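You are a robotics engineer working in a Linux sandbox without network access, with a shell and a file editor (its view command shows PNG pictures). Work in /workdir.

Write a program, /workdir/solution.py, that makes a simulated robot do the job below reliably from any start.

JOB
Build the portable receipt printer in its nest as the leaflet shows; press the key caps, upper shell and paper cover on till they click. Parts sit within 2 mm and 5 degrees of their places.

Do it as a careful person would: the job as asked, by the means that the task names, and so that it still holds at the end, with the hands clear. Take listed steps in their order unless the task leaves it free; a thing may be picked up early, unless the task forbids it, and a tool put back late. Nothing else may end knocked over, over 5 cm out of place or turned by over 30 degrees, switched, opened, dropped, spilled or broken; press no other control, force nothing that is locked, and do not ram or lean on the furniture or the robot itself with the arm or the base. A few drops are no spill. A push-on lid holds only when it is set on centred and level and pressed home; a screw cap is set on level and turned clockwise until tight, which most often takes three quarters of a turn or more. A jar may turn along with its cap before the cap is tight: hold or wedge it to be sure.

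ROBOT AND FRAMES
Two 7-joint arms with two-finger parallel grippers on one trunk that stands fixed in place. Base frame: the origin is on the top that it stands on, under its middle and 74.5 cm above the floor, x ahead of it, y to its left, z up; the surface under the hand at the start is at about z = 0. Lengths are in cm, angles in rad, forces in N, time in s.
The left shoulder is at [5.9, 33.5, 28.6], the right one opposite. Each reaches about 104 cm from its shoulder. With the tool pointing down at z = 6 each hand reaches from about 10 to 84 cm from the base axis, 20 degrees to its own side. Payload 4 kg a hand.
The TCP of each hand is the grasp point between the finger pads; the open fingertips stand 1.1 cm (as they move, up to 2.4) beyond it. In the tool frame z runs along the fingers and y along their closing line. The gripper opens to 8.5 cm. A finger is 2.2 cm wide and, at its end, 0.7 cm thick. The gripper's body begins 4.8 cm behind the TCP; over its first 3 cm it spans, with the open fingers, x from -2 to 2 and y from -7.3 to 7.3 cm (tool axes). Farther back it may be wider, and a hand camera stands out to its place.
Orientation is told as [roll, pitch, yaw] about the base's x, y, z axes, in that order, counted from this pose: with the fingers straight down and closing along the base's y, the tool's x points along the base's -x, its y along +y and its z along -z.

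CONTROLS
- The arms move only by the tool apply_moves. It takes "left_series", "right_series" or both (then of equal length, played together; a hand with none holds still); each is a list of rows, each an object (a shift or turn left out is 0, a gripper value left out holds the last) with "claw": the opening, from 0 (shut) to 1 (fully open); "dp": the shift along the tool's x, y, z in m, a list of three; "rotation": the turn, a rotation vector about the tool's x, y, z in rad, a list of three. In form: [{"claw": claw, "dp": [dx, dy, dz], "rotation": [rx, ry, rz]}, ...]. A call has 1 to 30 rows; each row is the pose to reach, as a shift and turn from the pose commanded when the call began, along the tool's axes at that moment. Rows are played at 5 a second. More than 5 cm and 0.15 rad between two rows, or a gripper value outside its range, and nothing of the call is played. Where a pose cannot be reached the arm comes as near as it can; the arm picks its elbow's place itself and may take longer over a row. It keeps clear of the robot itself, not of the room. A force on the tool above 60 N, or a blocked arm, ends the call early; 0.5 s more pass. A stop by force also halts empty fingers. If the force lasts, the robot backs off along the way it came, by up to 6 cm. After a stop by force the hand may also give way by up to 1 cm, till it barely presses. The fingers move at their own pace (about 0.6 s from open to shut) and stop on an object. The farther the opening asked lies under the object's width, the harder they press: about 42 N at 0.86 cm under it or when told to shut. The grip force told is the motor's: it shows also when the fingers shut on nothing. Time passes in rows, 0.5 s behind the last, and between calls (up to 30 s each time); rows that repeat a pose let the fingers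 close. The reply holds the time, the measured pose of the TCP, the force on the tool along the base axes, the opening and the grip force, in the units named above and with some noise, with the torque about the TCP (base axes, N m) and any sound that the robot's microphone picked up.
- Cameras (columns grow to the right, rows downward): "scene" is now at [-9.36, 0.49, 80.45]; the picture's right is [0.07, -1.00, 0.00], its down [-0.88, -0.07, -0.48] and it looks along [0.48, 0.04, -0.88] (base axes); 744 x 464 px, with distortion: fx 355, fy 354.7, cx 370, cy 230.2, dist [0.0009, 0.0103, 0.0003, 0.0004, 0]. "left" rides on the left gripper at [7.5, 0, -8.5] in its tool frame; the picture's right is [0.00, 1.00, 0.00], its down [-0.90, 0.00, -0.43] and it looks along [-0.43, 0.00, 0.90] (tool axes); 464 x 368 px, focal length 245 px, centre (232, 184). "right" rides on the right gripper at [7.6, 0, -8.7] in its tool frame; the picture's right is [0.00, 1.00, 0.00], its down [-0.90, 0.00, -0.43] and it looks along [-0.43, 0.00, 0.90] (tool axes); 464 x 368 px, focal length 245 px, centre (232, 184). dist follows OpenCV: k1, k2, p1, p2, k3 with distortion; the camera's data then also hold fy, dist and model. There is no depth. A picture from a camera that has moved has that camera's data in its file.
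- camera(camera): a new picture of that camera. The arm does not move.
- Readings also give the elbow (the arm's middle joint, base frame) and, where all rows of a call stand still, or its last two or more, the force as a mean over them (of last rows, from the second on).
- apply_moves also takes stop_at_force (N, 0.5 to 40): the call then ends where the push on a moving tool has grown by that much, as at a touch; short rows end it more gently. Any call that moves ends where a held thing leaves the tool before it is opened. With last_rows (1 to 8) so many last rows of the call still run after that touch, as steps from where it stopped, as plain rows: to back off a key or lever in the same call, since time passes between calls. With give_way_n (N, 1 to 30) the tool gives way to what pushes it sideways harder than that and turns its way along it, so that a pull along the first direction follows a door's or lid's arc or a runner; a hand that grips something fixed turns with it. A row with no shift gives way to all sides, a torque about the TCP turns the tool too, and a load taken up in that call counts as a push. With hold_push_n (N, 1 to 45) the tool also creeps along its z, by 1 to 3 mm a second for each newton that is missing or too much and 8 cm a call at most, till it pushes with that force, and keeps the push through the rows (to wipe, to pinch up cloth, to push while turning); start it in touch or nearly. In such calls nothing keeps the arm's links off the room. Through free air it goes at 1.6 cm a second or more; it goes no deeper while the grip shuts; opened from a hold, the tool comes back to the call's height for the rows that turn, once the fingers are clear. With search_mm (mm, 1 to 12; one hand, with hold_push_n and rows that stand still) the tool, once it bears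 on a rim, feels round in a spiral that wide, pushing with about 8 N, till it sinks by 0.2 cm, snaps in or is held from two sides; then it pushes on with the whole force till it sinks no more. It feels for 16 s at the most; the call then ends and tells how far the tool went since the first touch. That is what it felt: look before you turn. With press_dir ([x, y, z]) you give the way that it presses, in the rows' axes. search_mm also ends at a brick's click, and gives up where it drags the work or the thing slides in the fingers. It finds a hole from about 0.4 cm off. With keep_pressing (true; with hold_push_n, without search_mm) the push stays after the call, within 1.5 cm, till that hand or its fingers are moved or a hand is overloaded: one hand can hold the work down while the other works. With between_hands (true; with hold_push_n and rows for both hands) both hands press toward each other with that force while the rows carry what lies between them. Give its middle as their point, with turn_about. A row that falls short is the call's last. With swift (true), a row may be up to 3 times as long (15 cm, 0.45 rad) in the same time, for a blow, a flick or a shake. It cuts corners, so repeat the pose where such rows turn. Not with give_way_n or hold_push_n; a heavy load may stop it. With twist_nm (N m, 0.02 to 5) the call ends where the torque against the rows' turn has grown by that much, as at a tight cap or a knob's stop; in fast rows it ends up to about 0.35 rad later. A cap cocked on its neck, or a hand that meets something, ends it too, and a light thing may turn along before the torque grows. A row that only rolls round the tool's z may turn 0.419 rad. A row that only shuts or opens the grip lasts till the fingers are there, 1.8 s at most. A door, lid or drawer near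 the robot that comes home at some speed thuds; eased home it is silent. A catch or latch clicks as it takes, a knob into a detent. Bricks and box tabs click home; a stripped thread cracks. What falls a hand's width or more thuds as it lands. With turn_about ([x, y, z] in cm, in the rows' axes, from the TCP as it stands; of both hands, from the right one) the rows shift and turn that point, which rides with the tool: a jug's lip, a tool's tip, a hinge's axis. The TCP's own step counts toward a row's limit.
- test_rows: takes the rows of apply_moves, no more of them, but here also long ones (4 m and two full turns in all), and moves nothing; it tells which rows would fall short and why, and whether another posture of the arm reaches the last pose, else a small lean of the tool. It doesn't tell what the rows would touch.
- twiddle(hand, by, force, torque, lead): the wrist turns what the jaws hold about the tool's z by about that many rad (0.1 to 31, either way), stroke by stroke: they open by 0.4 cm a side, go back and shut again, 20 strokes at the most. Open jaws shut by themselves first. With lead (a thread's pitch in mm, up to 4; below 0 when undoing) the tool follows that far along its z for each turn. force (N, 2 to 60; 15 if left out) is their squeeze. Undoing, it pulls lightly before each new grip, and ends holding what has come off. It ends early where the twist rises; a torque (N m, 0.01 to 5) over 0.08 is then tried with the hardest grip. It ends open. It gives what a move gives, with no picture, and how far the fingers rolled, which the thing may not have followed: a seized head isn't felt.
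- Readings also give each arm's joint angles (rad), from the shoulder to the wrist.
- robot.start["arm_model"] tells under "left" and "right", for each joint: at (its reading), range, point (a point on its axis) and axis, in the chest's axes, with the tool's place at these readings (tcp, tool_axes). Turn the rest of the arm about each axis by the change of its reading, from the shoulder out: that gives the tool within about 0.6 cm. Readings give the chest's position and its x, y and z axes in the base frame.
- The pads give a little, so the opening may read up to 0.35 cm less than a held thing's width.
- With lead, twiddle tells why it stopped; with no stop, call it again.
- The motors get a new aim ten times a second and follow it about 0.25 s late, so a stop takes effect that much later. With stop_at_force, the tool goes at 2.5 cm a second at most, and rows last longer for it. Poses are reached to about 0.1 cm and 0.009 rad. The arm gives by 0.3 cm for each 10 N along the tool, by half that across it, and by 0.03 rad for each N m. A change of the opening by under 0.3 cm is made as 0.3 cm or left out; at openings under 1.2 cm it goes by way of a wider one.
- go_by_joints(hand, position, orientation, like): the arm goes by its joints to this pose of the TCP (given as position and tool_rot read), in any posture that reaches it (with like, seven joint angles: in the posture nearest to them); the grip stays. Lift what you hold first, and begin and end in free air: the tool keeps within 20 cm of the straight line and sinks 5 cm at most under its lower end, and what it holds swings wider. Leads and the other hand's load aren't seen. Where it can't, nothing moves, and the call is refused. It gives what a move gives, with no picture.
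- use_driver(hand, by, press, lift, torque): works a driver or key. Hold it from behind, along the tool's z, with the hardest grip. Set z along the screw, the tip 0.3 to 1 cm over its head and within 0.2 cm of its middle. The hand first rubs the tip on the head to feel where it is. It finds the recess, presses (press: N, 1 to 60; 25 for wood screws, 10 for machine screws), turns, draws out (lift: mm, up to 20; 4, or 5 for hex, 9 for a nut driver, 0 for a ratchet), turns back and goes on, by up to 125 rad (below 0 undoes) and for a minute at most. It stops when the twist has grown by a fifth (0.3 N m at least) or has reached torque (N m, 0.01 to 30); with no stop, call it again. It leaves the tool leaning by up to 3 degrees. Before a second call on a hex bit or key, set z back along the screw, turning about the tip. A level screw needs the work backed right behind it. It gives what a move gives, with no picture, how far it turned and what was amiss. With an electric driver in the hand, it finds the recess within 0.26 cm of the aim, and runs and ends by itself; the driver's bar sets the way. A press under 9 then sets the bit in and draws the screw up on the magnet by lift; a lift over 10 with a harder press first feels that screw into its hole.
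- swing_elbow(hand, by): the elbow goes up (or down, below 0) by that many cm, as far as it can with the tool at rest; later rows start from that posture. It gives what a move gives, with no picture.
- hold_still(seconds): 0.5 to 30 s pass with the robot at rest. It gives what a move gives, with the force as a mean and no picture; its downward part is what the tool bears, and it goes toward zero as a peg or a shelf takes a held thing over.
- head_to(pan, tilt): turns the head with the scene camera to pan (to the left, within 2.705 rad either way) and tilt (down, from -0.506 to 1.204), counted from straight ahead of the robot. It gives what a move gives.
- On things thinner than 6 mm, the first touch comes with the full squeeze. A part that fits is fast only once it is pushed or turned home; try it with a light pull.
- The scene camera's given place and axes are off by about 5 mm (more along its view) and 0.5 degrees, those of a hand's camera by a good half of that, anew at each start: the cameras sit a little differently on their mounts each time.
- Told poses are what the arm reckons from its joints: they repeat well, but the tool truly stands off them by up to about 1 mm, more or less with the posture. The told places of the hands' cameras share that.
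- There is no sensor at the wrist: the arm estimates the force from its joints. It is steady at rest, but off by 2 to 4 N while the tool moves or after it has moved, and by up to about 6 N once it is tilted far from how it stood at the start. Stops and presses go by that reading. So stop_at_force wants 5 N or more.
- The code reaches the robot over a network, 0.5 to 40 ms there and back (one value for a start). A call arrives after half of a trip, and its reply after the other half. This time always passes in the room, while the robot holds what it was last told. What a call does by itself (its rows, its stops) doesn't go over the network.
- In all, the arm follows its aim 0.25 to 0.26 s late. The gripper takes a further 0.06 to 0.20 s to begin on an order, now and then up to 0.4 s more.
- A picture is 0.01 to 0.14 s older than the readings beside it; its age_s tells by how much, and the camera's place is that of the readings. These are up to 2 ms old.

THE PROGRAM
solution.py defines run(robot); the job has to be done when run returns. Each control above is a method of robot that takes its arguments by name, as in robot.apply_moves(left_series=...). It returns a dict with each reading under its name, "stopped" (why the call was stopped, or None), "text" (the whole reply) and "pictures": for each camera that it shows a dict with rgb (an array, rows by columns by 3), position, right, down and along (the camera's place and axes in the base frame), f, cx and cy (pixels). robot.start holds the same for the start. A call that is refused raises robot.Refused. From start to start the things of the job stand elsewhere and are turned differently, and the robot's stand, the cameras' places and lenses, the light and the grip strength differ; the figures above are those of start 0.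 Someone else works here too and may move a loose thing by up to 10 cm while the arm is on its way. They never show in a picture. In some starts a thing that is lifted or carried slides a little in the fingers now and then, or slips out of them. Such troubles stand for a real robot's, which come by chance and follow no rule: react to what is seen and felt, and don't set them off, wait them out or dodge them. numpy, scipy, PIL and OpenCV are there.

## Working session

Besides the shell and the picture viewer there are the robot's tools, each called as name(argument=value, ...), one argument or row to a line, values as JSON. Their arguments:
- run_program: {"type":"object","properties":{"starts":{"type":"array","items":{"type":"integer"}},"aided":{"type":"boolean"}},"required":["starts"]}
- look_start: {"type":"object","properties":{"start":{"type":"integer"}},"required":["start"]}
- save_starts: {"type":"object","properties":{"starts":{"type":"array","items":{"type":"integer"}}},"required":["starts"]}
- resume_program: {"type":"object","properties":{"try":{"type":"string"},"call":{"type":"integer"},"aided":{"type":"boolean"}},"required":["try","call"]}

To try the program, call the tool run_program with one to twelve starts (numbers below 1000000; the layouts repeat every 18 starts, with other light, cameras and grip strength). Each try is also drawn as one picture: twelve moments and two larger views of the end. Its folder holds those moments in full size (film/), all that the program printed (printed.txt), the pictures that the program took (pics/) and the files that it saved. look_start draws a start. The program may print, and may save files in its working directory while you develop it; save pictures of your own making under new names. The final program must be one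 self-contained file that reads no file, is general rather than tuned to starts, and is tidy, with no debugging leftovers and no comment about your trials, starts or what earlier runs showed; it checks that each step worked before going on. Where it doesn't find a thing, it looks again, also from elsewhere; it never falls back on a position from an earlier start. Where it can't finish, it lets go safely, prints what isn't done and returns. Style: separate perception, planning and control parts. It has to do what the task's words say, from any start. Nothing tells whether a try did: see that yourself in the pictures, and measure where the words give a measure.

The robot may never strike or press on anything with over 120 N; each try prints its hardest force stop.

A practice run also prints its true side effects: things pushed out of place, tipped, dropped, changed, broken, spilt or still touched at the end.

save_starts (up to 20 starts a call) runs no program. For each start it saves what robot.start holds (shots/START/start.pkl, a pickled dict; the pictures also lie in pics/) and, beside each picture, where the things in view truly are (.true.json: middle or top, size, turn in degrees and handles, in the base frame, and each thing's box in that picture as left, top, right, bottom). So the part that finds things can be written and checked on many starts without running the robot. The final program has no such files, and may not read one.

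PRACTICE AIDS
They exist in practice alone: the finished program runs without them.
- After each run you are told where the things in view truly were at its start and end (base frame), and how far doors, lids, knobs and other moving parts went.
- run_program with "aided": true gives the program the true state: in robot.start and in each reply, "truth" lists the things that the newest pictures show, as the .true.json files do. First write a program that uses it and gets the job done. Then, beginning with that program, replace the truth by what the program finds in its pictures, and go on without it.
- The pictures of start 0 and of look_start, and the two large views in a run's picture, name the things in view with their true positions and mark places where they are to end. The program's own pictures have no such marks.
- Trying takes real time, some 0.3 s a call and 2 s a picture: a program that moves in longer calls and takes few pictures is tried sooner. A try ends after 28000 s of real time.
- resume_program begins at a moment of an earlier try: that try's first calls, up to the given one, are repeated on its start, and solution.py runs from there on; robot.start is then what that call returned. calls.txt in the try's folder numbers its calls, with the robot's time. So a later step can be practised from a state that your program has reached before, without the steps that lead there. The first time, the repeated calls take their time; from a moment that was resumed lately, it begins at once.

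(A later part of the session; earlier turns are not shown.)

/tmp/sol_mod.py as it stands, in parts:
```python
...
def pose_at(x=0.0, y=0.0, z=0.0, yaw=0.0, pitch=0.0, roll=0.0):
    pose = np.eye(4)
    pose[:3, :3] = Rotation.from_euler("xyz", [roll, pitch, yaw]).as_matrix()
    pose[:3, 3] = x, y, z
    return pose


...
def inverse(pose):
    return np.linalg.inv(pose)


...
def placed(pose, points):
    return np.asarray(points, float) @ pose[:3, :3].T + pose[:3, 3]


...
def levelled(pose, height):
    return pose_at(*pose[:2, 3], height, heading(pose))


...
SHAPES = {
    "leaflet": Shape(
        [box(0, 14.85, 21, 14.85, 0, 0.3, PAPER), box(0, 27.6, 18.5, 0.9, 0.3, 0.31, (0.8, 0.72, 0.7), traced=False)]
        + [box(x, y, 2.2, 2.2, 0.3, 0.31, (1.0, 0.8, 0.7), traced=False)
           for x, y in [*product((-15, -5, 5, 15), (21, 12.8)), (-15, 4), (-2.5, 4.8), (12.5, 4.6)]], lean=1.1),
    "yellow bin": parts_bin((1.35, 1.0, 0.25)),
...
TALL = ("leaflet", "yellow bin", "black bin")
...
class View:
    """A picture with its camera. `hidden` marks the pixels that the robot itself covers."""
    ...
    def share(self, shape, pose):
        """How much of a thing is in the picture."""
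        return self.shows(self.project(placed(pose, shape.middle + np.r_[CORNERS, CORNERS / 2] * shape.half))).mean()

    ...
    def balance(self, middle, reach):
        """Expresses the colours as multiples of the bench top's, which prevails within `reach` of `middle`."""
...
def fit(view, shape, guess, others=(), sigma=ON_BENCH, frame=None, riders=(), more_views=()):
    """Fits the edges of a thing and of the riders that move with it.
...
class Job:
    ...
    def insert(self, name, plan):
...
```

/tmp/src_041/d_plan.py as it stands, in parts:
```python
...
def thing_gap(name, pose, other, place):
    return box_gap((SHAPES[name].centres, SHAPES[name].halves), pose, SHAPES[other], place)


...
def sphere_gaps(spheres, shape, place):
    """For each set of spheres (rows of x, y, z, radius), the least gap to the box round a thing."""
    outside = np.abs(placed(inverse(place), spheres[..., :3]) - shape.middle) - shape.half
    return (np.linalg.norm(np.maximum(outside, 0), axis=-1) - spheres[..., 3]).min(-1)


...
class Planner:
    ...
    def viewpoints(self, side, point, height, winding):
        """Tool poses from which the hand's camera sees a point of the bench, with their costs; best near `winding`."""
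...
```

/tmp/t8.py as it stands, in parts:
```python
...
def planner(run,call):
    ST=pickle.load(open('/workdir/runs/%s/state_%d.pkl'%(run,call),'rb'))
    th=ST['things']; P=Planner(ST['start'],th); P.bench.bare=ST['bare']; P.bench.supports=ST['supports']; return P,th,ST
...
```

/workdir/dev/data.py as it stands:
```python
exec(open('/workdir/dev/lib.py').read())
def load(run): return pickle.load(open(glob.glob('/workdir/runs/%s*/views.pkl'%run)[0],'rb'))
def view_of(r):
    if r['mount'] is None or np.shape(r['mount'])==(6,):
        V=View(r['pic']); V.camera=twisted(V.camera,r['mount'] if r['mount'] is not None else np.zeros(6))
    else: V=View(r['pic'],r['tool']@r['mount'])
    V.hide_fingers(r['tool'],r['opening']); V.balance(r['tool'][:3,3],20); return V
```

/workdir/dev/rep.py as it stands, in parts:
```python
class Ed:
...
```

```bash
cd /workdir && sed -n 368,480p src/c_see.py && sed -n 1,163p src/e_control.py
```

```text
            break
    return sorted(finds, key=first, reverse=True)


# ---- fine fit: move the model till its edges lie on those in the picture

class Edges:
    """How strongly the pictures show each visible edge piece of some things, at offsets from where it should be."""

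    def __init__(self, views, bodies, others, span):
        self.offsets = np.arange(-span, span + 0.01, 0.25)
        self.points, self.response, self.slopes = map(np.concatenate, zip(*(self.measure(view, bodies, others) for view in views)))
        self.count = len(self.points)

    def measure(self, view, bodies, others):
        """The pieces' middles, their strength at each offset, and the pixels across them for each cm that they move."""
        pieces = [visible_edges(view, *body, [*bodies[:k], *bodies[k + 1:], *others]) for k, body in enumerate(bodies)]
        points, normals, colours = map(np.concatenate, zip(*pieces))
        keep = view.shows(view.project(points)[:, :, None] + normals[:, :, None] * np.array([-2.5, 2.5])[:, None]).all((1, 2))
        points, normals, middles = points[keep], normals[keep], points[keep, 2]
        across_edge = np.arange(self.offsets[0] - 1, self.offsets[-1] + 1.01, 0.25)
        profiles = sample(view.balanced, view.project(points)[:, :, None] + normals[:, :, None] * across_edge[:, None],
                          cv2.INTER_CUBIC).mean(1)
        response = np.einsum("nkc,nc->nk", profiles[:, 8:] - profiles[:, :-8], unit(colours[keep, 1] - colours[keep, 0]))
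        slopes = [((view.project(middles + 1e-3 * axis) - view.project(middles)) * normals[:, 2]).sum(1) for axis in np.eye(3)]
        return middles, response, np.stack(slopes, 1) / 1e-3

    def jacobian(self, frame):
        """Pixels across each edge for a twist of the thing along the axes of `frame`."""
        return np.c_[self.slopes @ frame[:3, :3], np.cross(self.points - frame[:3, 3], self.slopes) @ frame[:3, :3]]

    def support(self, moves):
        """The mean edge strength for each row of offsets."""
        index = np.clip(np.round((moves - self.offsets[0]) * 4).astype(int), 0, len(self.offsets) - 1)
        strength = self.response / np.maximum(self.response.max(1, keepdims=True), 0.12)
        return np.maximum(strength, -0.2)[np.arange(self.count), index].mean(-1)

    def peaks(self):
        """The offset of the edge nearest to each piece, and whether there is one."""
        r = self.response
        tops = (r[:, 1:-1] >= r[:, :-2]) & (r[:, 1:-1] > r[:, 2:])
        merit = tops * r[:, 1:-1] * np.exp(-0.5 * (self.offsets[1:-1] / (0.6 * self.offsets[-1])) ** 2)
        n, k = np.arange(self.count), merit.argmax(1) + 1
        bend = np.minimum(r[n, k - 1] - 2 * r[n, k] + r[n, k + 1], -1e-6)
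        return self.offsets[k] + 0.125 * np.clip((r[n, k - 1] - r[n, k + 1]) / bend, -1, 1), merit.max(1) > 0.04


def robust_step(jacobian, offsets, so_far, sigma):
    """The change that moves the edges by their offsets, ignoring strays, with a prior on the whole change."""
    step = np.zeros(len(sigma))
    for scale in (2.0, 1.2, 0.8, 0.6, 0.5, 0.5):
        weight = 1 / (1 + ((offsets - jacobian @ step) / scale) ** 2) ** 2 / 0.4 ** 2
        step = np.linalg.solve(jacobian.T @ (jacobian * weight[:, None]) + np.diag(sigma ** -2.0),
                               jacobian.T @ (weight * offsets) - so_far / sigma ** 2)
    return step


Fit = namedtuple("Fit", "pose quality count")
ON_BENCH = np.array([0.4, 0.4, 0.02, 0.002, 0.002, 0.05])


def fit(view, shape, guess, others=(), sigma=ON_BENCH, frame=None, riders=(), more_views=()):
    """Fits the edges of a thing and of the riders that move with it.

    `sigma` tells how far it may be off along the axes of `frame`, or else along level axes at its middle.
    """
    frame = pose_at(*placed(guess, shape.middle)) if frame is None else frame
    sigma = sigma * [1, 1, 1, 1, 1, max(1, 3 / shape.radius) if shape.fold else 1e-3]

    def moved(twist):
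        return [(body, twisted(frame, twist) @ inverse(frame) @ pose) for body, pose in [(shape, guess), *riders]]

    edges = Edges([view, *more_views], moved(np.zeros(6)), others, 12)
    if edges.count < 4:
        return Fit(guess, 0.0, edges.count)
    jacobian = edges.jacobian(frame)
    _, sizes, directions = np.linalg.svd(jacobian * sigma / np.sqrt(edges.count), full_matrices=False)
    grids = [np.linspace(-1.6, 1.6, 2 * int(min(10, 3.2 * size)) + 1) * (3.2 * size >= 1) for size in sizes[:3]]
    trials = np.array(list(product(*grids))) @ directions[:3]
    twist = sigma * trials[np.argmax(edges.support(trials * sigma @ jacobian.T) - 0.01 * (trials ** 2).sum(1))]
    for span in (3, 2, 2, 2):
        edges = Edges([view, *more_views], moved(twist), others, span)
        if edges.count < 4:
            return Fit(guess, 0.0, edges.count)
        offsets, found = edges.peaks()
        jacobian = edges.jacobian(twisted(frame, twist))
        step = robust_step(jacobian[found], offsets[found], twist, sigma)
        twist = twist + step
    agree = found & (np.abs(offsets - jacobian @ step) < 0.8)
    return Fit(moved(twist)[0][1], agree.sum() / (edges.count + 4), edges.count)


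def offset(shape, a, b):
    """How far a thing's middle moves, and how far it turns, between two poses."""
    return np.linalg.norm(placed(a, shape.middle) - placed(b, shape.middle)), np.linalg.norm(twist_between(a, b)[3:])


def best_fit(view, shape, finds, others=(), sigma=ON_BENCH):
    """Fits the likeliest of the rough finds, at each height that the thing may lie at, and keeps the best."""
    fits = [Fit(np.eye(4), 0.0, 0)]
    for score, pose in [find for find in finds if find[0] > 0.6 * finds[0][0]][:4]:
        top = placed(pose, [0, 0, shape.top])
        for rest in shape.rests if pose[2, 3] in shape.rests else [pose[2, 3]]:
            found = fit(view, shape, shifted(pose, (view.eye - top) / (view.eye - top)[2] * (rest - pose[2, 3])), others, sigma)
            score = Likeness(view, shape, found.pose).colour_scores(found.pose)[0]
            fits.append(found._replace(quality=found.quality * min(1.0, 0.6 + score) * (score > 0.05)))
    return max(fits, key=lambda found: found.quality)


ASKEW = np.array([0.12, 0.12, 0.12, 0.03, 0.03, 0.03])


def right_way_up(views, shape, pose):


# ======================================================================== control

class Arm:
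    """Moves one arm and takes pictures with its camera. `readings` is shared with the other arm."""

    def __init__(self, robot, side, limb, readings):
        self.robot, self.side, self.limb, self.readings = robot, side, limb, readings
        self.mount = inverse(self.tool) @ told_camera(robot.start["pictures"][side])
        self.aim = self.tool        # the pose that the arm was last told to take; rows count from there
        self.load = None
        self.clicks = 0

    def reading(self, name):
        return np.array(self.readings[f"{self.side}_{name}"], float)

    @property
    def tool(self):
        roll, pitch, yaw = self.reading("tool_rot")
        return pose_at(*self.reading("position"), yaw, pitch, roll) @ FINGERS_DOWN

    @property
    def opening(self):
        return float(self.reading("opening"))

    @property
    def sense(self):
        return 1 if self.side == "left" else -1

    @property
    def polar(self):
        """The arm's polar pose, with the winding counted as its last joint has it."""
        polar = self.limb.polar(self.tool)
        by_joint = PI - self.sense * self.reading("joint angles")[6]
        polar[3] = by_joint + wrapped(polar[3] - by_joint)
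        return polar

    @property
    def spheres(self):
        return self.limb.spheres(self.tool, hand_spheres(self.opening, self.load), self.reading("elbow"))

    @property
    def floor(self):
        """The least height at which the TCP travels."""
        corners = placed(self.load.pose, SHAPES[self.load.name].corners) if self.load else np.zeros((1, 3))
        return CRUISE + max(fingertip(0), -(corners @ self.tool[2, :3]).min())

    def above(self, tool):
        return raised(tool, max(self.floor - tool[2, 3], 3.0))

    def swept(self, goals):
        """Spheres round all that the arm sweeps on the straight way through the polar poses."""
        polar = [self.polar, *goals]
        way = np.concatenate([np.linspace(a, b, 6) for a, b in zip(polar, polar[1:])])
        return self.limb.spheres(self.limb.tools(way), OPEN_HAND).reshape(-1, 4)

    def series(self, steps):
        """The rows for (pose, opening) steps, with turns that go on growing past half a turn."""
        rows, turn = [], np.zeros(3)
        for pose, opening in steps:
            twist = twist_between(self.aim, pose)
            turn = min((twist[3:] + 2 * PI * k * unit(twist[3:]) for k in (0, -1)), key=lambda t: np.linalg.norm(t - turn))
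            if np.linalg.norm(turn) > 5.2:
                break
            rows.append({"dp": (twist[:3] / 100).tolist(), "rotation": turn.tolist()})
            if opening is not None:
                rows[-1]["claw"] = float(np.clip(opening / FULL_OPENING, 0, 1))
        return {f"{self.side}_series": rows}

    def order(self, control, goal=None, **arguments):
        """Calls one of the robot's controls, which may have a goal for the tool. Tells whether it ran to its end."""
        try:
            reply = control(**arguments)
        except self.robot.Refused as refusal:
            raise Trouble(f"the {self.side} arm refused a move ({refusal})") from None
        self.readings.update(reply)
        self.clicks += "snap" in reply["text"].partition("heard")[2]
        done = not reply["stopped"] and "out of reach" not in reply["text"]
        miss = twist_between(self.tool, self.tool if goal is None else goal)
        self.aim = twisted(self.tool, 0.75 * miss * (done and np.linalg.norm(miss[:3]) < 0.3))
        return done

    def play(self, steps, **options):
        """Goes through (pose, opening) steps. Tells whether it got to the last one without a stop."""
        calls = [steps[k:k + 30] for k in range(0, len(steps), 30)]
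        return all(self.order(self.robot.apply_moves, call[-1][0], **self.series(call), **options) for call in calls)

    def try_out(self, steps):
        """Whether the arm can go through the steps, and whether it can reach the last one at all."""
        try:
            text = self.robot.test_rows(**self.series(steps[::-1][::len(steps) // 30 + 1][::-1]))["text"]
        except self.robot.Refused:
            return True, True
        return "every row is in reach" in text, "no clear posture" not in text

    def go(self, *legs, **options):
        """Goes straight along each leg: (pose, longest step) or (pose, longest step, opening)."""
        steps, pose = [], self.aim
        for goal, step, *opening in legs:
            twist = twist_between(pose, goal)
            count = int(max(np.linalg.norm(twist[:3]) / step, np.linalg.norm(twist[3:]) / 0.135)) + 1
            steps += [(twisted(pose, twist * (k + 1) / count), opening[0] if opening else None) for k in range(count)]
            pose = goal
        return self.play(steps, **options)

    def rise(self):
        """Goes straight up to the travelling height."""
        if self.tool[2, 3] < self.floor - 0.3:
            self.go((raised(self.aim, 1.2), 0.6), (self.above(self.aim), 2.5))

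    def set_opening(self, opening):
        return self.play([(self.aim, opening)] * 2)

    def push(self, force, **options):
        """Presses straight down."""
        rows = self.series([(self.aim, None)] * (2 if options else 6))
        self.order(self.robot.apply_moves, **rows, hold_push_n=force, press_dir=(-self.aim[2, :3]).tolist(), **options)

    def relax(self):
        """Yields to what pushes or twists the tool sideways, so that no friction lifts the work along with the hand."""
        for _ in range(4):
            force, torque = self.reading("wrist_force") * [1, 1, 0], self.reading("moment") * [0, 0, 1]
            if np.linalg.norm(force) < 2 and abs(torque[2]) < 0.15:
                break
            axes = self.aim[:3, :3]
            self.go((twisted(self.aim, np.r_[0.04 * force @ axes, 0.035 * torque @ axes]), 1.0))

    def raise_elbow(self):
        try:
            self.order(self.robot.swing_elbow, hand=self.side, by=30)
        except Trouble:
            pass

    def take_posture(self, like):
        """Brings the joints near the given angles, with the tool staying where it is. Tells whether that worked."""
        try:
            return self.order(self.robot.go_by_joints, hand=self.side, position=self.reading("position").tolist(),
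                              orientation=self.reading("tool_rot").tolist(), like=[float(angle) for angle in like])
        except Trouble:
            return False

    def unwind(self, limit):
        """Straightens an upper arm that is twisted beyond the limit, if need be in steps. Tells whether it was."""
        if abs(self.reading("joint angles")[2]) < limit:
            return False
        self.go((raised(self.tool, max(self.floor + 8 - self.tool[2, 3], 0)), 3))
        bearing, winding = self.polar[[0, 3]]
        if not self.take_posture([-self.sense * bearing, 0.4, 0.0, 1.6, 0.0, 1.3, self.sense * (PI - winding)]):
            self.go((raised(self.tool, max(25 - self.tool[2, 3], 0)), 3))
            for _ in range(6):
                swing, _, twist, *rest = self.reading("joint angles")
                step = np.clip(twist, -0.5, 0.5)
                self.take_posture([swing - step, 0.0, twist - step, *rest])
        return True

    def look(self):
        view = View(self.robot.camera(camera=self.side)["pictures"][self.side], self.tool @ self.mount)
        view.hide_fingers(self.tool, self.opening)
        view.balance(self.tool[:3, 3], 20)
        return view
```

```bash
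cd /workdir && cat > /tmp/tr2.py <<'EOF'
import pickle,numpy as np,collections
o=pickle.load(open('/tmp/tr.pkl','rb'))
order=['board','red cap','green cap','display','upper shell','roll','cover']
M=[]
for r,q in o.items():
    by=collections.defaultdict(list)
    for s,d in q:
        if 'printer module' in d: by[s].append(d['printer module'][1])
    row=[by[s][0] if by[s] else np.nan for s in order]+[by['cover'][-1] if by['cover'] else np.nan]
    M.append(row)
    if np.nanmax(row+[0])-np.nanmin(row+[9])>0.15: print(r,np.round(row,1), [ (s,np.round(by[s],1).tolist()) for s in ('upper shell','roll','cover')])
M=np.array(M); print(order); print(np.nanmean(M,0).round(3)); print(np.nanmean(np.diff(M,axis=1),0).round(3)); print(np.nanstd(np.diff(M,axis=1),0).round(3))
EOF
python3 /tmp/tr2.py 2>/dev/null
```

```text
025_start12 [3.8 3.8 3.8 3.9 3.9 4.1 nan nan] [('upper shell', [3.9, 3.9, 3.9, 3.9, 4.1]), ('roll', [4.1, 4.1, 4.1, 4.3, 4.3, 4.3, 4.3]), ('cover', [])]
025_start188 [4.2 4.3 4.3 4.3 4.3 4.3 4.4 4.4] [('upper shell', [4.3, 4.3, 4.3, 4.3, 4.3, 4.3, 4.3, 4.3, 4.3, 4.3, 4.3]), ('roll', [4.3, 4.3, 4.3, 4.4]), ('cover', [4.4, 4.4, 4.4, 4.4])]
026_start11 [4.2 4.2 4.2 4.2 4.2 4.3 4.4 4.1] [('upper shell', [4.2, 4.2, 4.2, 4.2, 4.3]), ('roll', [4.3, 4.3, 4.3, 4.3, 4.3, 4.3, 4.3, 4.4, 4.4, 4.4, 4.4, 4.4, 4.4, 4.4, 4.4]), ('cover', [4.4, 4.4, 4.4, 4.4, 4.4, 4.4, 4.4, 4.3, 4.3, 4.3, 4.3, 4.3, 4.3, 4.3, 4.3, 4.3, 4.2, 4.2, 4.2, 4.2, 4.2, 4.2, 4.1, 4.1, 4.1])]
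026_start3 [4.2 4.3 4.3 4.3 4.3 4.2 4.2 4.1] [('upper shell', [4.3, 4.3, 4.3, 4.3, 4.3, 4.3, 4.3, 4.3, 4.3, 4.3, 4.3, 4.3, 4.2]), ('roll', [4.2, 4.2, 4.2, 4.2, 4.2, 4.2]), ('cover', [4.2, 4.2, 4.2, 4.2, 4.2, 4.2, 4.2, 4.2, 4.2, 4.2, 4.2, 4.2, 4.2, 4.1, 4.1, 4.1, 4.1, 4.1, 4.1])]
026_start6 [4.3 4.3 4.3 4.3 4.3 4.4 4.5 4.3] [('upper shell', [4.3, 4.3, 4.3, 4.3, 4.3, 4.3, 4.3, 4.3, 4.4, 4.4, 4.4, 4.4, 4.4, 4.4, 4.4, 4.4, 4.4]), ('roll', [4.4, 4.4, 4.4, 4.4, 4.4, 4.4, 4.4, 4.5]), ('cover', [4.5, 4.5, 4.5, 4.5, 4.5, 4.5, 4.5, 4.5, 4.5, 4.5, 4.5, 4.5, 4.5, 4.5, 4.3])]
['board', 'red cap', 'green cap', 'display', 'upper shell', 'roll', 'cover']
[4.272 4.275 4.279 4.279 4.279 4.288 4.294 4.265]
[ 0.003  0.005  0.003  0.     0.01   0.005 -0.029]
[0.026 0.022 0.016 0.019 0.05  0.048 0.066]
```

```bash
cd /workdir && cat runs/041_start328/pics/151_*.json | head -c 900; echo; ls runs/041_start328/pics | grep png | tr '\n' ' '
```

```text
000_left.png 000_right.png 000_scene.png 006_left.png 010_left.png 013_left.png 020_right.png 023_right.png 027_right.png 033_right.png 039_right.png 046_left.png 049_left.png 055_left.png 061_left.png 065_right.png 072_right.png 076_right.png 078_right.png 085_right.png 090_right.png 096_right.png 099_right.png 111_right.png 115_right.png 117_right.png 127_right.png 133_left.png 136_left.png 139_left.png 149_left.png 152_left.png 155_left.png 158_left.png 164_left.png 169_left.png 172_left.png 175_left.png 177_left.png 184_left.png 189_left.png 193_left.png 196_left.png 199_left.png 215_left.png 218_left.png 221_left.png 224_left.png 230_left.png 234_left.png 240_left.png 243_left.png 245_left.png 256_left.png 259_left.png 262_left.png 264_left.png 275_left.png 278_left.png 281_left.png 284_left.png 293_left.png 296_left.png 299_left.png 302_left.png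 308_left.png 317_left.png 321_left.png 324_left.png 326_left.png 335_left.png 341_right.png 344_right.png 346_right.png 358_right.png cat: 'runs/041_start328/pics/151_*.json': No such file or directory
```

```bash
cd /workdir && cat dev/picfile.py; cat runs/041_start328/pics/152_left.json | head -c 700; python3 - <<'EOF'
from PIL import Image, ImageDraw
ns=['149','152','155','158','164','169','172','175','177','184','189','193','196','199','215','218','221','224','230','234']
W,H=464*2//3,368*2//3
im=Image.new('RGB',(W*5,H*4))
for k,n in enumerate(ns):
    p=Image.open('/workdir/runs/041_start328/pics/%s_left.png'%n).resize((W,H)); ImageDraw.Draw(p).text((4,4),n,fill='yellow'); im.paste(p,(k%5*W,k//5*H))
im.save('/tmp/s328.png')
EOF
```

```text
exec(open('/workdir/dev/data.py').read())
def pic(path):
    j=json.load(open(path+'.json')); j['rgb']=cv2.imread(path+'.png')[...,::-1].copy(); return j
{"position": [43.08, 1.0, 19.71], "right": [0.0035, -1.0, 0.0034], "down": [-0.9032, -0.0017, 0.4294], "along": [-0.4294, -0.0046, -0.9032], "f": 245.3, "cx": 232.0, "cy": 184.0, "age_s": 0.021}
```

View /tmp/s328.png

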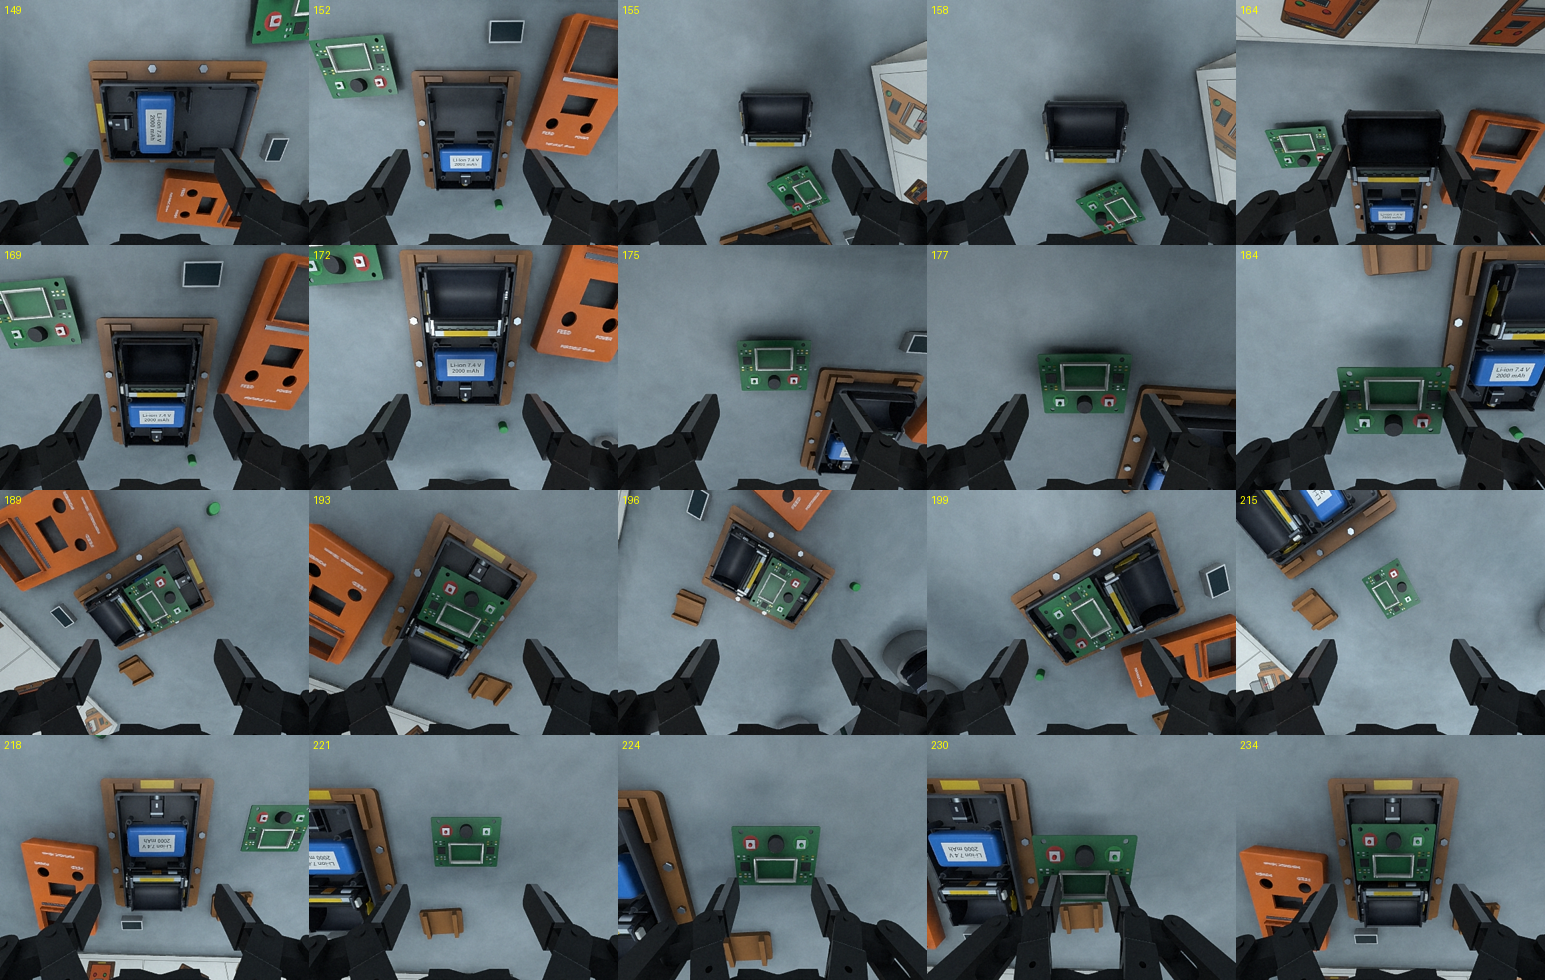

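```bash
cd /workdir && cat > /tmp/m328.py <<'EOF'
import sys,json,glob,cv2
sys.path.insert(0,'/tmp')
import numpy as np, sol_mod as S
run=sys.argv[1]; nest=S.pose_at(*map(float,sys.argv[2:4]),0,np.radians(float(sys.argv[4]))); lo,hi,bo=map(int,sys.argv[5:8])
for f in sorted(glob.glob('/workdir/runs/%s/pics/*.png'%run)):
    k=int(f.split('/')[-1][:3])
    if not lo<=k<=hi or 'scene' in f: continue
    j=json.load(open(f[:-4]+'.json')); j['rgb']=cv2.imread(f)[...,::-1].copy()
    v=S.View(j); v.balance(v.eye*[1,1,0],20)
    sh=nest@S.pose_at(z=0.8); mod=sh@S.SHAPES['printer module'].seat.pose
    if v.share(S.SHAPES['printer module'],mod)<0.9: continue
    extra=[(S.SHAPES['battery'],sh@S.SHAPES['battery'].seat.pose)]+[(S.SHAPES['board'],sh@S.SHAPES['board'].seat.pose)]*(k>=bo)
    a=S.fit(v,S.SHAPES['nest'],nest,[],np.array([.4,.4,.3,.01,.01,.02]),riders=[(S.SHAPES['lower shell'],sh),(S.SHAPES['printer module'],mod)]+extra)
    C=a.pose@S.inverse(nest); extra=[(s,C@p) for s,p in extra]
    b=S.fit(v,S.SHAPES['lower shell'],C@sh,[(S.SHAPES['nest'],a.pose),(S.SHAPES['printer module'],C@mod)]+extra,0.4*S.IN_NEST)
    c=S.fit(v,S.SHAPES['printer module'],C@mod,[(S.SHAPES['nest'],a.pose),(S.SHAPES['lower shell'],b.pose)]+extra,S.IN_SEAT)
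    print(k,'q %.2f %.2f %.2f n%d'%(a.quality,b.quality,c.quality,c.count),(S.inverse(b.pose)@c.pose)[:3,3].round(2))
EOF
python3 /tmp/m328.py 041_start328 31.8 1.0 -90 169 310 234
```

```text
169 q 0.67 0.69 0.86 n52 [-0.01  4.36  0.29]
172 q 0.71 0.74 0.81 n50 [-0.02  4.32  0.37]
175 q 0.61 0.65 0.29 n61 [0.04 4.26 0.25]
177 q 0.59 0.67 0.27 n44 [-0.27  4.19  0.23]
189 q 0.54 0.53 0.74 n66 [0.   4.4  0.34]
193 q 0.51 0.49 0.64 n62 [-0.07  4.28  0.22]
196 q 0.61 0.57 0.70 n66 [0.01 4.23 0.27]
199 q 0.54 0.51 0.71 n65 [0.01 4.24 0.23]
218 q 0.68 0.78 0.76 n59 [-0.02  4.35  0.32]
230 q 0.60 0.74 0.53 n66 [-0.09  4.3   0.34]
234 q 0.72 0.74 0.74 n58 [-0.01  4.25  0.23]
240 q 0.72 0.76 0.67 n66 [-0.04  4.3   0.16]
256 q 0.67 0.71 0.71 n69 [0.01 4.38 0.31]
259 q 0.68 0.60 0.69 n66 [-0.01  4.29  0.18]
262 q 0.55 0.60 0.19 n64 [0.02 4.32 0.27]
275 q 0.65 0.70 0.68 n65 [-0.    4.28  0.18]
278 q 0.74 0.79 0.71 n41 [-0.01  4.31  0.27]
281 q 0.66 0.47 0.75 n57 [-0.09  4.3   0.27]
284 q 0.47 0.43 0.23 n57 [-0.02  4.11  0.13]
293 q 0.67 0.78 0.73 n47 [-0.02  4.34  0.35]
296 q 0.73 0.66 0.85 n51 [-0.    4.32  0.29]
299 q 0.50 0.53 0.30 n59 [-0.07  4.28  0.21]
302 q 0.48 0.66 0.27 n51 [-0.16  4.24  0.17]
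308 q 0.56 0.56 0.72 n54 [-0.01  4.28  0.24]
```

View /workdir/runs/041_start329/film.png

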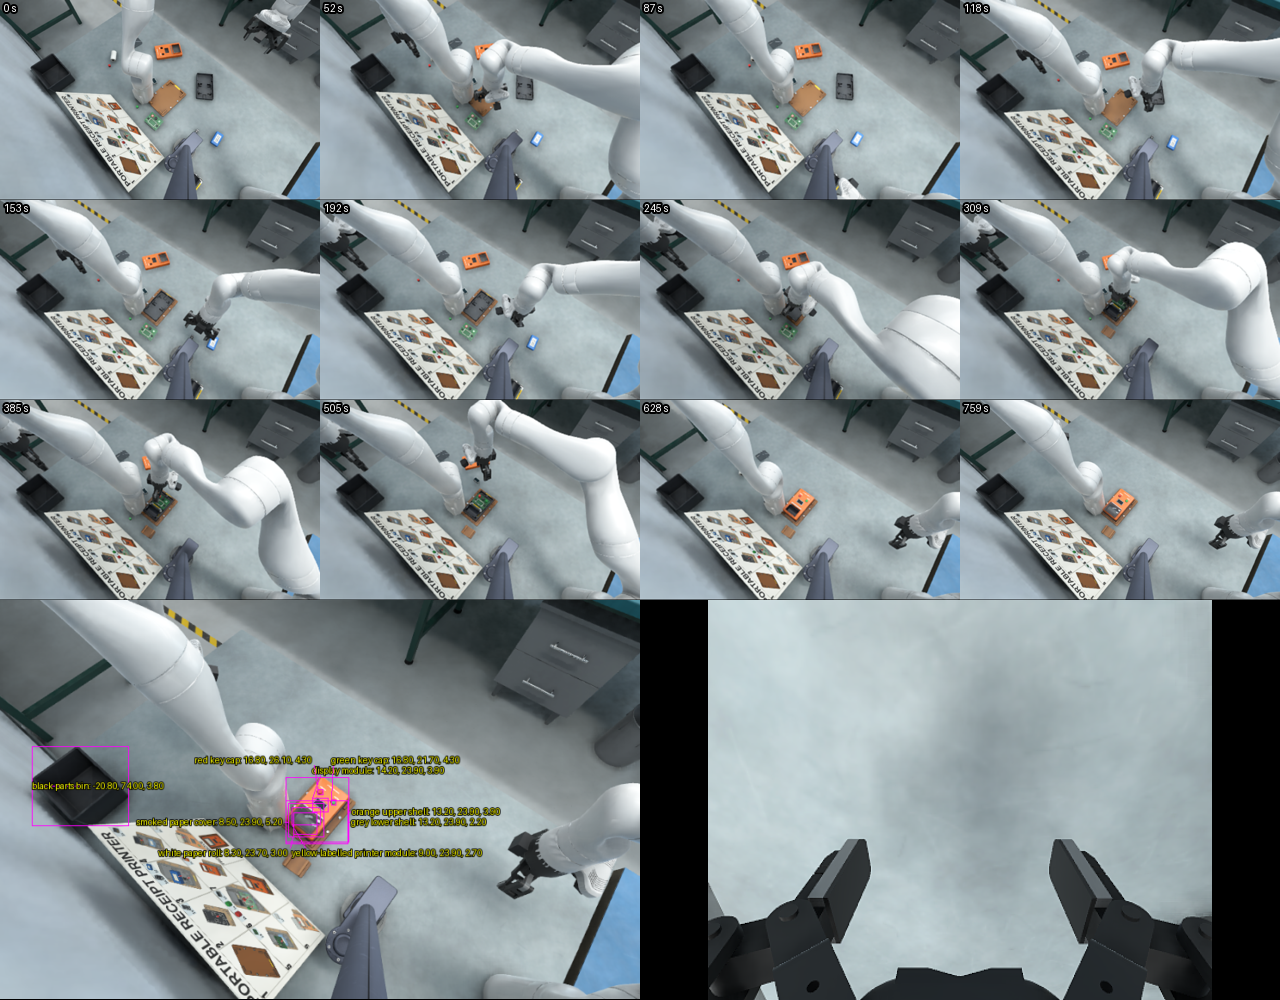

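```bash
cd /workdir && ls runs/041_start329/pics | grep png | tail -22 | tr '\n' ' '; ls runs | awk -F'start' '{ if ($2 % 18 == 5) print $0 }' | tr '\n' ' '; sed -n 1,14p src/d_plan.py; sed -n 62,149p src/d_plan.py; python3 - <<'EOF'
import pickle
o=pickle.load(open('/tmp/tr.pkl','rb'))
for r,q in o.items():
    if int(r.split('start')[1])%18==5 and q: print(r,{n:p.tolist() for n,p in q[-1][1].items()})
EOF
```

```text
304_right.png 313_right.png 319_left.png 321_left.png 335_right.png 338_right.png 340_right.png 346_right.png 355_right.png 367_right.png 373_left.png 375_left.png 389_right.png 392_right.png 394_right.png 403_right.png 409_left.png 411_left.png 424_right.png 427_right.png 430_right.png 440_right.png 002_start5 015_start113 019_start5 022_start167 023_start167 024_start167 025_start167 026_start59 027_start59 028_start59 029_start59 030_start203 031_start203 033_start221 034_start311 041_start329 

# ======================================================================== planning

UPPER_ARM, FOREARM, WRIST_TO_TCP = 42.1, 31.5, 31.0
CRUISE = 6.6                                    # the fingers and what they hold travel at least this high
LEANS = (-0.7, 0.8)                             # how far the hand can lean at the bench, with its camera down and up
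DRAWN_IN = (21.5, 12.5)                         # the distance and height at which the hand gets through narrow places
STANCES = ((32, 13), (25, 10.5), (40, 24))      # the distances and heights at which an idle hand may wait
POLAR_SCALE = np.array([40, 1, 1, 12, 30, 30])  # how far the hand moves with each part of a polar pose

# How a part is taken: the tool's pose in the part's frame, the opening to come with, where the tool takes it
# and where it puts it. `goal` is the part's pose there; `final` tells whether that is its seat.
Plan = namedtuple("Plan", "cost side grip hold opening pick goal final")


TRUNK = np.concatenate([beads((-10, 0, 1), (0, 0, 2.5), 4.8, 3), beads((-9, 0, 8.5), (4.8, 0, 9.5), 3.0, 7),
                        beads((-1.5, 0, 12), (-15, 0, 62), 2.3, 20)])


def hand_spheres(opening, load=None):
    """Spheres round the hand, in the tool frame, and round its load."""
    w = opening / 2
    spheres = [(-1, 0, -11, 4.6), (0, 0, -17, 4.6), (0, 0, -24, 4.4), (7.4, 0, -10.5, 3.8)]
    for s in (-1, 1):
        spheres += [(0, s * (w + 0.5), 0.8, 1.6), (0, s * (w + 1.3), -2.4, 2.5), (0, s * (3.6 + 0.22 * w), -6.6, 3.1),
                    (6.3, s * 2.2, -15.4, 3.4)]
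    if load:
        shape = SHAPES[load.name]
        radius = max(shape.half[2], 0.4 * shape.half[:2].max())
        for corner in CORNERS[::2]:
            spheres.append((*placed(load.pose, shape.middle + corner * np.maximum(shape.half - 0.7 * radius, 0)), radius))
    return np.array(spheres, float)


OPEN_HAND = hand_spheres(FULL_OPENING)


class Limb:
    """An arm's geometry with its elbow up.

    A polar pose holds the wrist's bearing and distance from the arm's foot, the TCP's height, the tool's yaw
    from that bearing (its winding, which can't pass through 0 or a full turn), and its pitch and roll.
    """

    def __init__(self, start, side):
        points = np.array(start["arm_model"][side]["point"]) @ np.array(start["chest axes"]) + start["chest position"]
        self.shoulder = np.r_[points[0, :2], points[1, 2]]
        self.column = np.concatenate([beads(self.shoulder * [1, 1, 0], self.shoulder, 4.8, 9), [[*self.shoulder, 6.0]]])
        self.sector = (-2.9, 2.9)       # the bearings between which it can swing

    def polar(self, tool):
        x, y, _ = tool[:3, 3] - WRIST_TO_TCP * tool[:3, 2] - self.shoulder
        roll, pitch, yaw = Rotation.from_matrix((tool @ FINGERS_DOWN)[:3, :3]).as_euler("xyz")
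        return np.array([np.arctan2(y, x), np.hypot(x, y), tool[2, 3], (yaw - np.arctan2(y, x)) % (2 * PI), pitch, roll])

    def tools(self, polar):
        bearing, distance, height, winding, pitch, roll = np.atleast_2d(polar).T
        tools = np.tile(np.eye(4), (len(bearing), 1, 1))
        tools[:, :3, :3] = Rotation.from_euler("xyz", np.c_[roll, pitch, bearing + winding]).as_matrix() @ FINGERS_DOWN[:3, :3]
        wrist = self.shoulder[:2] + distance[:, None] * np.c_[np.cos(bearing), np.sin(bearing)]
        tools[:, :3, 3] = np.c_[wrist + WRIST_TO_TCP * tools[:, :2, 2], height]
        return tools

    def spans(self, tools):
        return tools[..., :3, 3] - WRIST_TO_TCP * tools[..., :3, 2] - self.shoulder

    def slack(self, tools):
        """How far the wrist is from the nearest and the farthest that it can be from the shoulder."""
        length = np.linalg.norm(self.spans(tools), axis=-1)
        return np.minimum(length - 24.6, 72.3 - length)

    def elbows(self, tools):
        span = self.spans(tools)
        length = np.linalg.norm(span, axis=-1, keepdims=True)
        along = np.minimum((UPPER_ARM ** 2 - FOREARM ** 2 + length ** 2) / (2 * length), UPPER_ARM)
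        upward = unit([0, 0, 1] - unit(span) * unit(span)[..., 2:])
        return self.shoulder + unit(span) * along + upward * np.sqrt(UPPER_ARM ** 2 - along ** 2)

    def lean(self, tools):
        """How far the elbow is ahead of the shoulder. With the upper arm upright, the joints may wind up."""
        return ((self.elbows(tools) - self.shoulder)[..., :2] * unit(self.spans(tools)[..., :2])).sum(-1)

    def spheres(self, tools, hand, elbow=None):
        """Spheres round the hand and the moving links, for each of the tool's poses."""
        span, elbow = self.spans(tools), self.elbows(tools) if elbow is None else elbow
        centres = np.einsum("...ij,kj->...ki", tools[..., :3, :3], hand[:, :3]) + tools[..., None, :3, 3]
        radii = np.broadcast_to(hand[:, 3:], centres.shape[:-1] + (1,))
        return np.concatenate([np.concatenate([centres, radii], -1), beads(self.shoulder + span, elbow, 5.0, 7),
                               beads(elbow, 0.85 * self.shoulder + 0.15 * np.asarray(elbow), 5.6, 7)], -2)

    def rows(self, corners):
        """Tool poses along the polar corners, each within a row's length of the one before."""
        dense = np.concatenate([np.linspace(a, b, 120) for a, b in zip(corners, corners[1:])])
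        tools = self.tools(dense)
        shifts = np.linalg.norm(np.diff(tools[:, :3, 3], axis=0), axis=1)
        turns = Rotation.from_matrix(tools[:-1, :3, :3].transpose(0, 2, 1) @ tools[1:, :3, :3]).magnitude()
        way = np.r_[0, np.cumsum(np.maximum(shifts / 4.6, turns / 0.135) + 1e-9)]
        marks = np.linspace(0, way[-1], int(way[-1]) + 2)[1:]
        return self.tools(np.stack([np.interp(marks, way, column) for column in dense.T], 1))


031_start203 {'lower shell': [0.0, 0.0, 0.0], 'printer module': [0.0, 4.4, 0.5], 'board': [0.0, -2.0, 1.5], 'display': [-0.1, -0.9, 1.7], 'roll': [-0.1, 5.1, 0.8], 'green cap': [-2.2, -3.5, 2.1], 'red cap': [2.2, -3.5, 2.1], 'upper shell': [0.0, 0.0, 1.7]}
033_start221 {'lower shell': [0.0, 0.0, 0.0], 'battery': [0.0, -2.2, -0.2], 'jack': [0.1, -6.1, -0.5], 'printer module': [0.1, 4.2, 0.5], 'board': [0.0, -2.2, 1.5], 'display': [0.0, -1.1, 1.7], 'roll': [-0.1, 4.9, 0.8], 'green cap': [-2.2, -3.7, 2.1], 'red cap': [2.2, -3.7, 2.1], 'upper shell': [0.0, 0.0, 1.7]}
025_start167 {'lower shell': [0.0, 0.0, 0.0], 'battery': [0.0, -2.1, -0.2], 'jack': [0.1, -6.0, -0.5], 'printer module': [0.0, 4.3, 0.5], 'board': [0.0, -2.0, 1.5], 'display': [0.0, -0.9, 1.7], 'roll': [0.0, 5.0, 0.8], 'green cap': [-2.2, -3.5, 2.1], 'red cap': [2.2, -3.5, 2.1], 'upper shell': [0.0, 0.0, 1.7]}
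026_start59 {'lower shell': [0.0, 0.0, 0.0], 'jack': [0.0, -6.1, -0.6], 'printer module': [-0.1, 4.3, 0.5], 'board': [0.0, -2.0, 1.4]}
029_start59 {'lower shell': [0.0, 0.0, 0.0], 'battery': [0.0, -2.2, -0.2], 'jack': [0.0, -6.1, -0.6], 'printer module': [0.0, 4.3, 0.5], 'board': [0.1, -2.1, 1.4], 'red cap': [2.3, -3.6, 2.0]}
```

```bash
cd /workdir && sed -n 350,355p src/c_see.py; sed -n 175,180p src/d_plan.py; sed -n 136,140p src/f_job.py; sed -n 176,181p src/f_job.py; awk 'length>130' src/*.py | wc -l
```

```text
        blobs = cv2.GaussianBlur(gain, (0, 0), blur) - cv2.GaussianBlur(gain, (0, 0), 2.2 * blur)
        # A blob curves both ways; the ridge that a long edge makes does not.
        uu, vv, uv = (cv2.Sobel(blobs, -1, *orders, ksize=5) for orders in ((2, 0), (0, 2), (1, 1)))
        blobs *= np.clip(6 * (uu * vv - uv ** 2) / ((uu + vv) ** 2 + 1e-9), 0, 1) * (np.linalg.norm(flat - middle[:2], axis=-1) < reach)
        peaks = (blobs == cv2.dilate(blobs, np.ones((9, 9), np.uint8))) & (blobs > 0.015)
        places += [point for point in points[peaks][np.argsort(-blobs[peaks])][:count]
    def top_near(self, point, reach, skip=None):
        """The height of the tallest of the low things within reach of a point."""
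        return max((placed(pose, SHAPES[name].corners)[:, 2].max() for name, pose in self.things.items()
                    if name not in (skip, *TALL) and sphere_gaps(np.array([[*point[:2], 1, reach]]), SHAPES[name], levelled(pose, 0)) < 0),
                   default=0.0)

        """Whether there is room for a thing at a pose. The leaflet's pictures and its lower edge can look like parts."""
        x, y, _ = placed(inverse(levelled(self.things["leaflet"], 0)), pose[:3, 3])
        return (y < (14 if abs(x) > 22 else -1.5)
                and all(thing_gap(name, pose, other, self.things[other]) > -0.35 for other in self.sure - {name} if other in self.things))

        choices = []
        for arm in self.mover.arms.values():
            distance, winding = np.linalg.norm(arm.tool[:2, 3] - point[:2]), arm.polar[3]
            winding += np.copysign(2.0, PI - winding) * (distance < 7)
            choices += [(cost + 0.04 * distance, arm, tool) for cost, tool in self.planner.viewpoints(arm.side, point, 15, winding)[:3]]
        for _, arm, tool in sorted(choices, key=first):
13
```

```bash
cd /workdir && cat > /tmp/e2.py <<'EOF'
import sys; sys.path.insert(0,'/workdir/dev')
from rep import Ed
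Ed('c_see.py')('''        blobs *= np.clip(6 * (uu * vv - uv ** 2) / ((uu + vv) ** 2 + 1e-9), 0, 1) * (np.linalg.norm(flat - middle[:2], axis=-1) < reach)
''','''        blobs *= np.clip(6 * (uu * vv - uv ** 2) / ((uu + vv) ** 2 + 1e-9), 0, 1)
        blobs *= np.linalg.norm(flat - middle[:2], axis=-1) < reach
''')
Ed('d_plan.py')('''        return max((placed(pose, SHAPES[name].corners)[:, 2].max() for name, pose in self.things.items()
                    if name not in (skip, *TALL) and sphere_gaps(np.array([[*point[:2], 1, reach]]), SHAPES[name], levelled(pose, 0)) < 0),
                   default=0.0)
''','''        sphere = np.array([[*point[:2], 1, reach]])
        return max((placed(pose, SHAPES[name].corners)[:, 2].max() for name, pose in self.things.items()
                    if name not in (skip, *TALL) and sphere_gaps(sphere, SHAPES[name], levelled(pose, 0)) < 0), default=0.0)
''')
e=Ed('f_job.py')
e('''        return (y < (14 if abs(x) > 22 else -1.5)
                and all(thing_gap(name, pose, other, self.things[other]) > -0.35 for other in self.sure - {name} if other in self.things))
''','''        gaps = (thing_gap(name, pose, other, self.things[other]) for other in self.sure - {name} if other in self.things)
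        return y < (14 if abs(x) > 22 else -1.5) and all(gap > -0.35 for gap in gaps)
''')
e('''            choices += [(cost + 0.04 * distance, arm, tool) for cost, tool in self.planner.viewpoints(arm.side, point, 15, winding)[:3]]
''','''            viewpoints = self.planner.viewpoints(arm.side, point, 15, winding)[:3]
            choices += [(cost + 0.04 * distance, arm, tool) for cost, tool in viewpoints]
''')
EOF
python3 /tmp/e2.py && cat dev/cfg.py && bash dev/mk.sh
```

```text
CAP=2200
2440 solution.py
```

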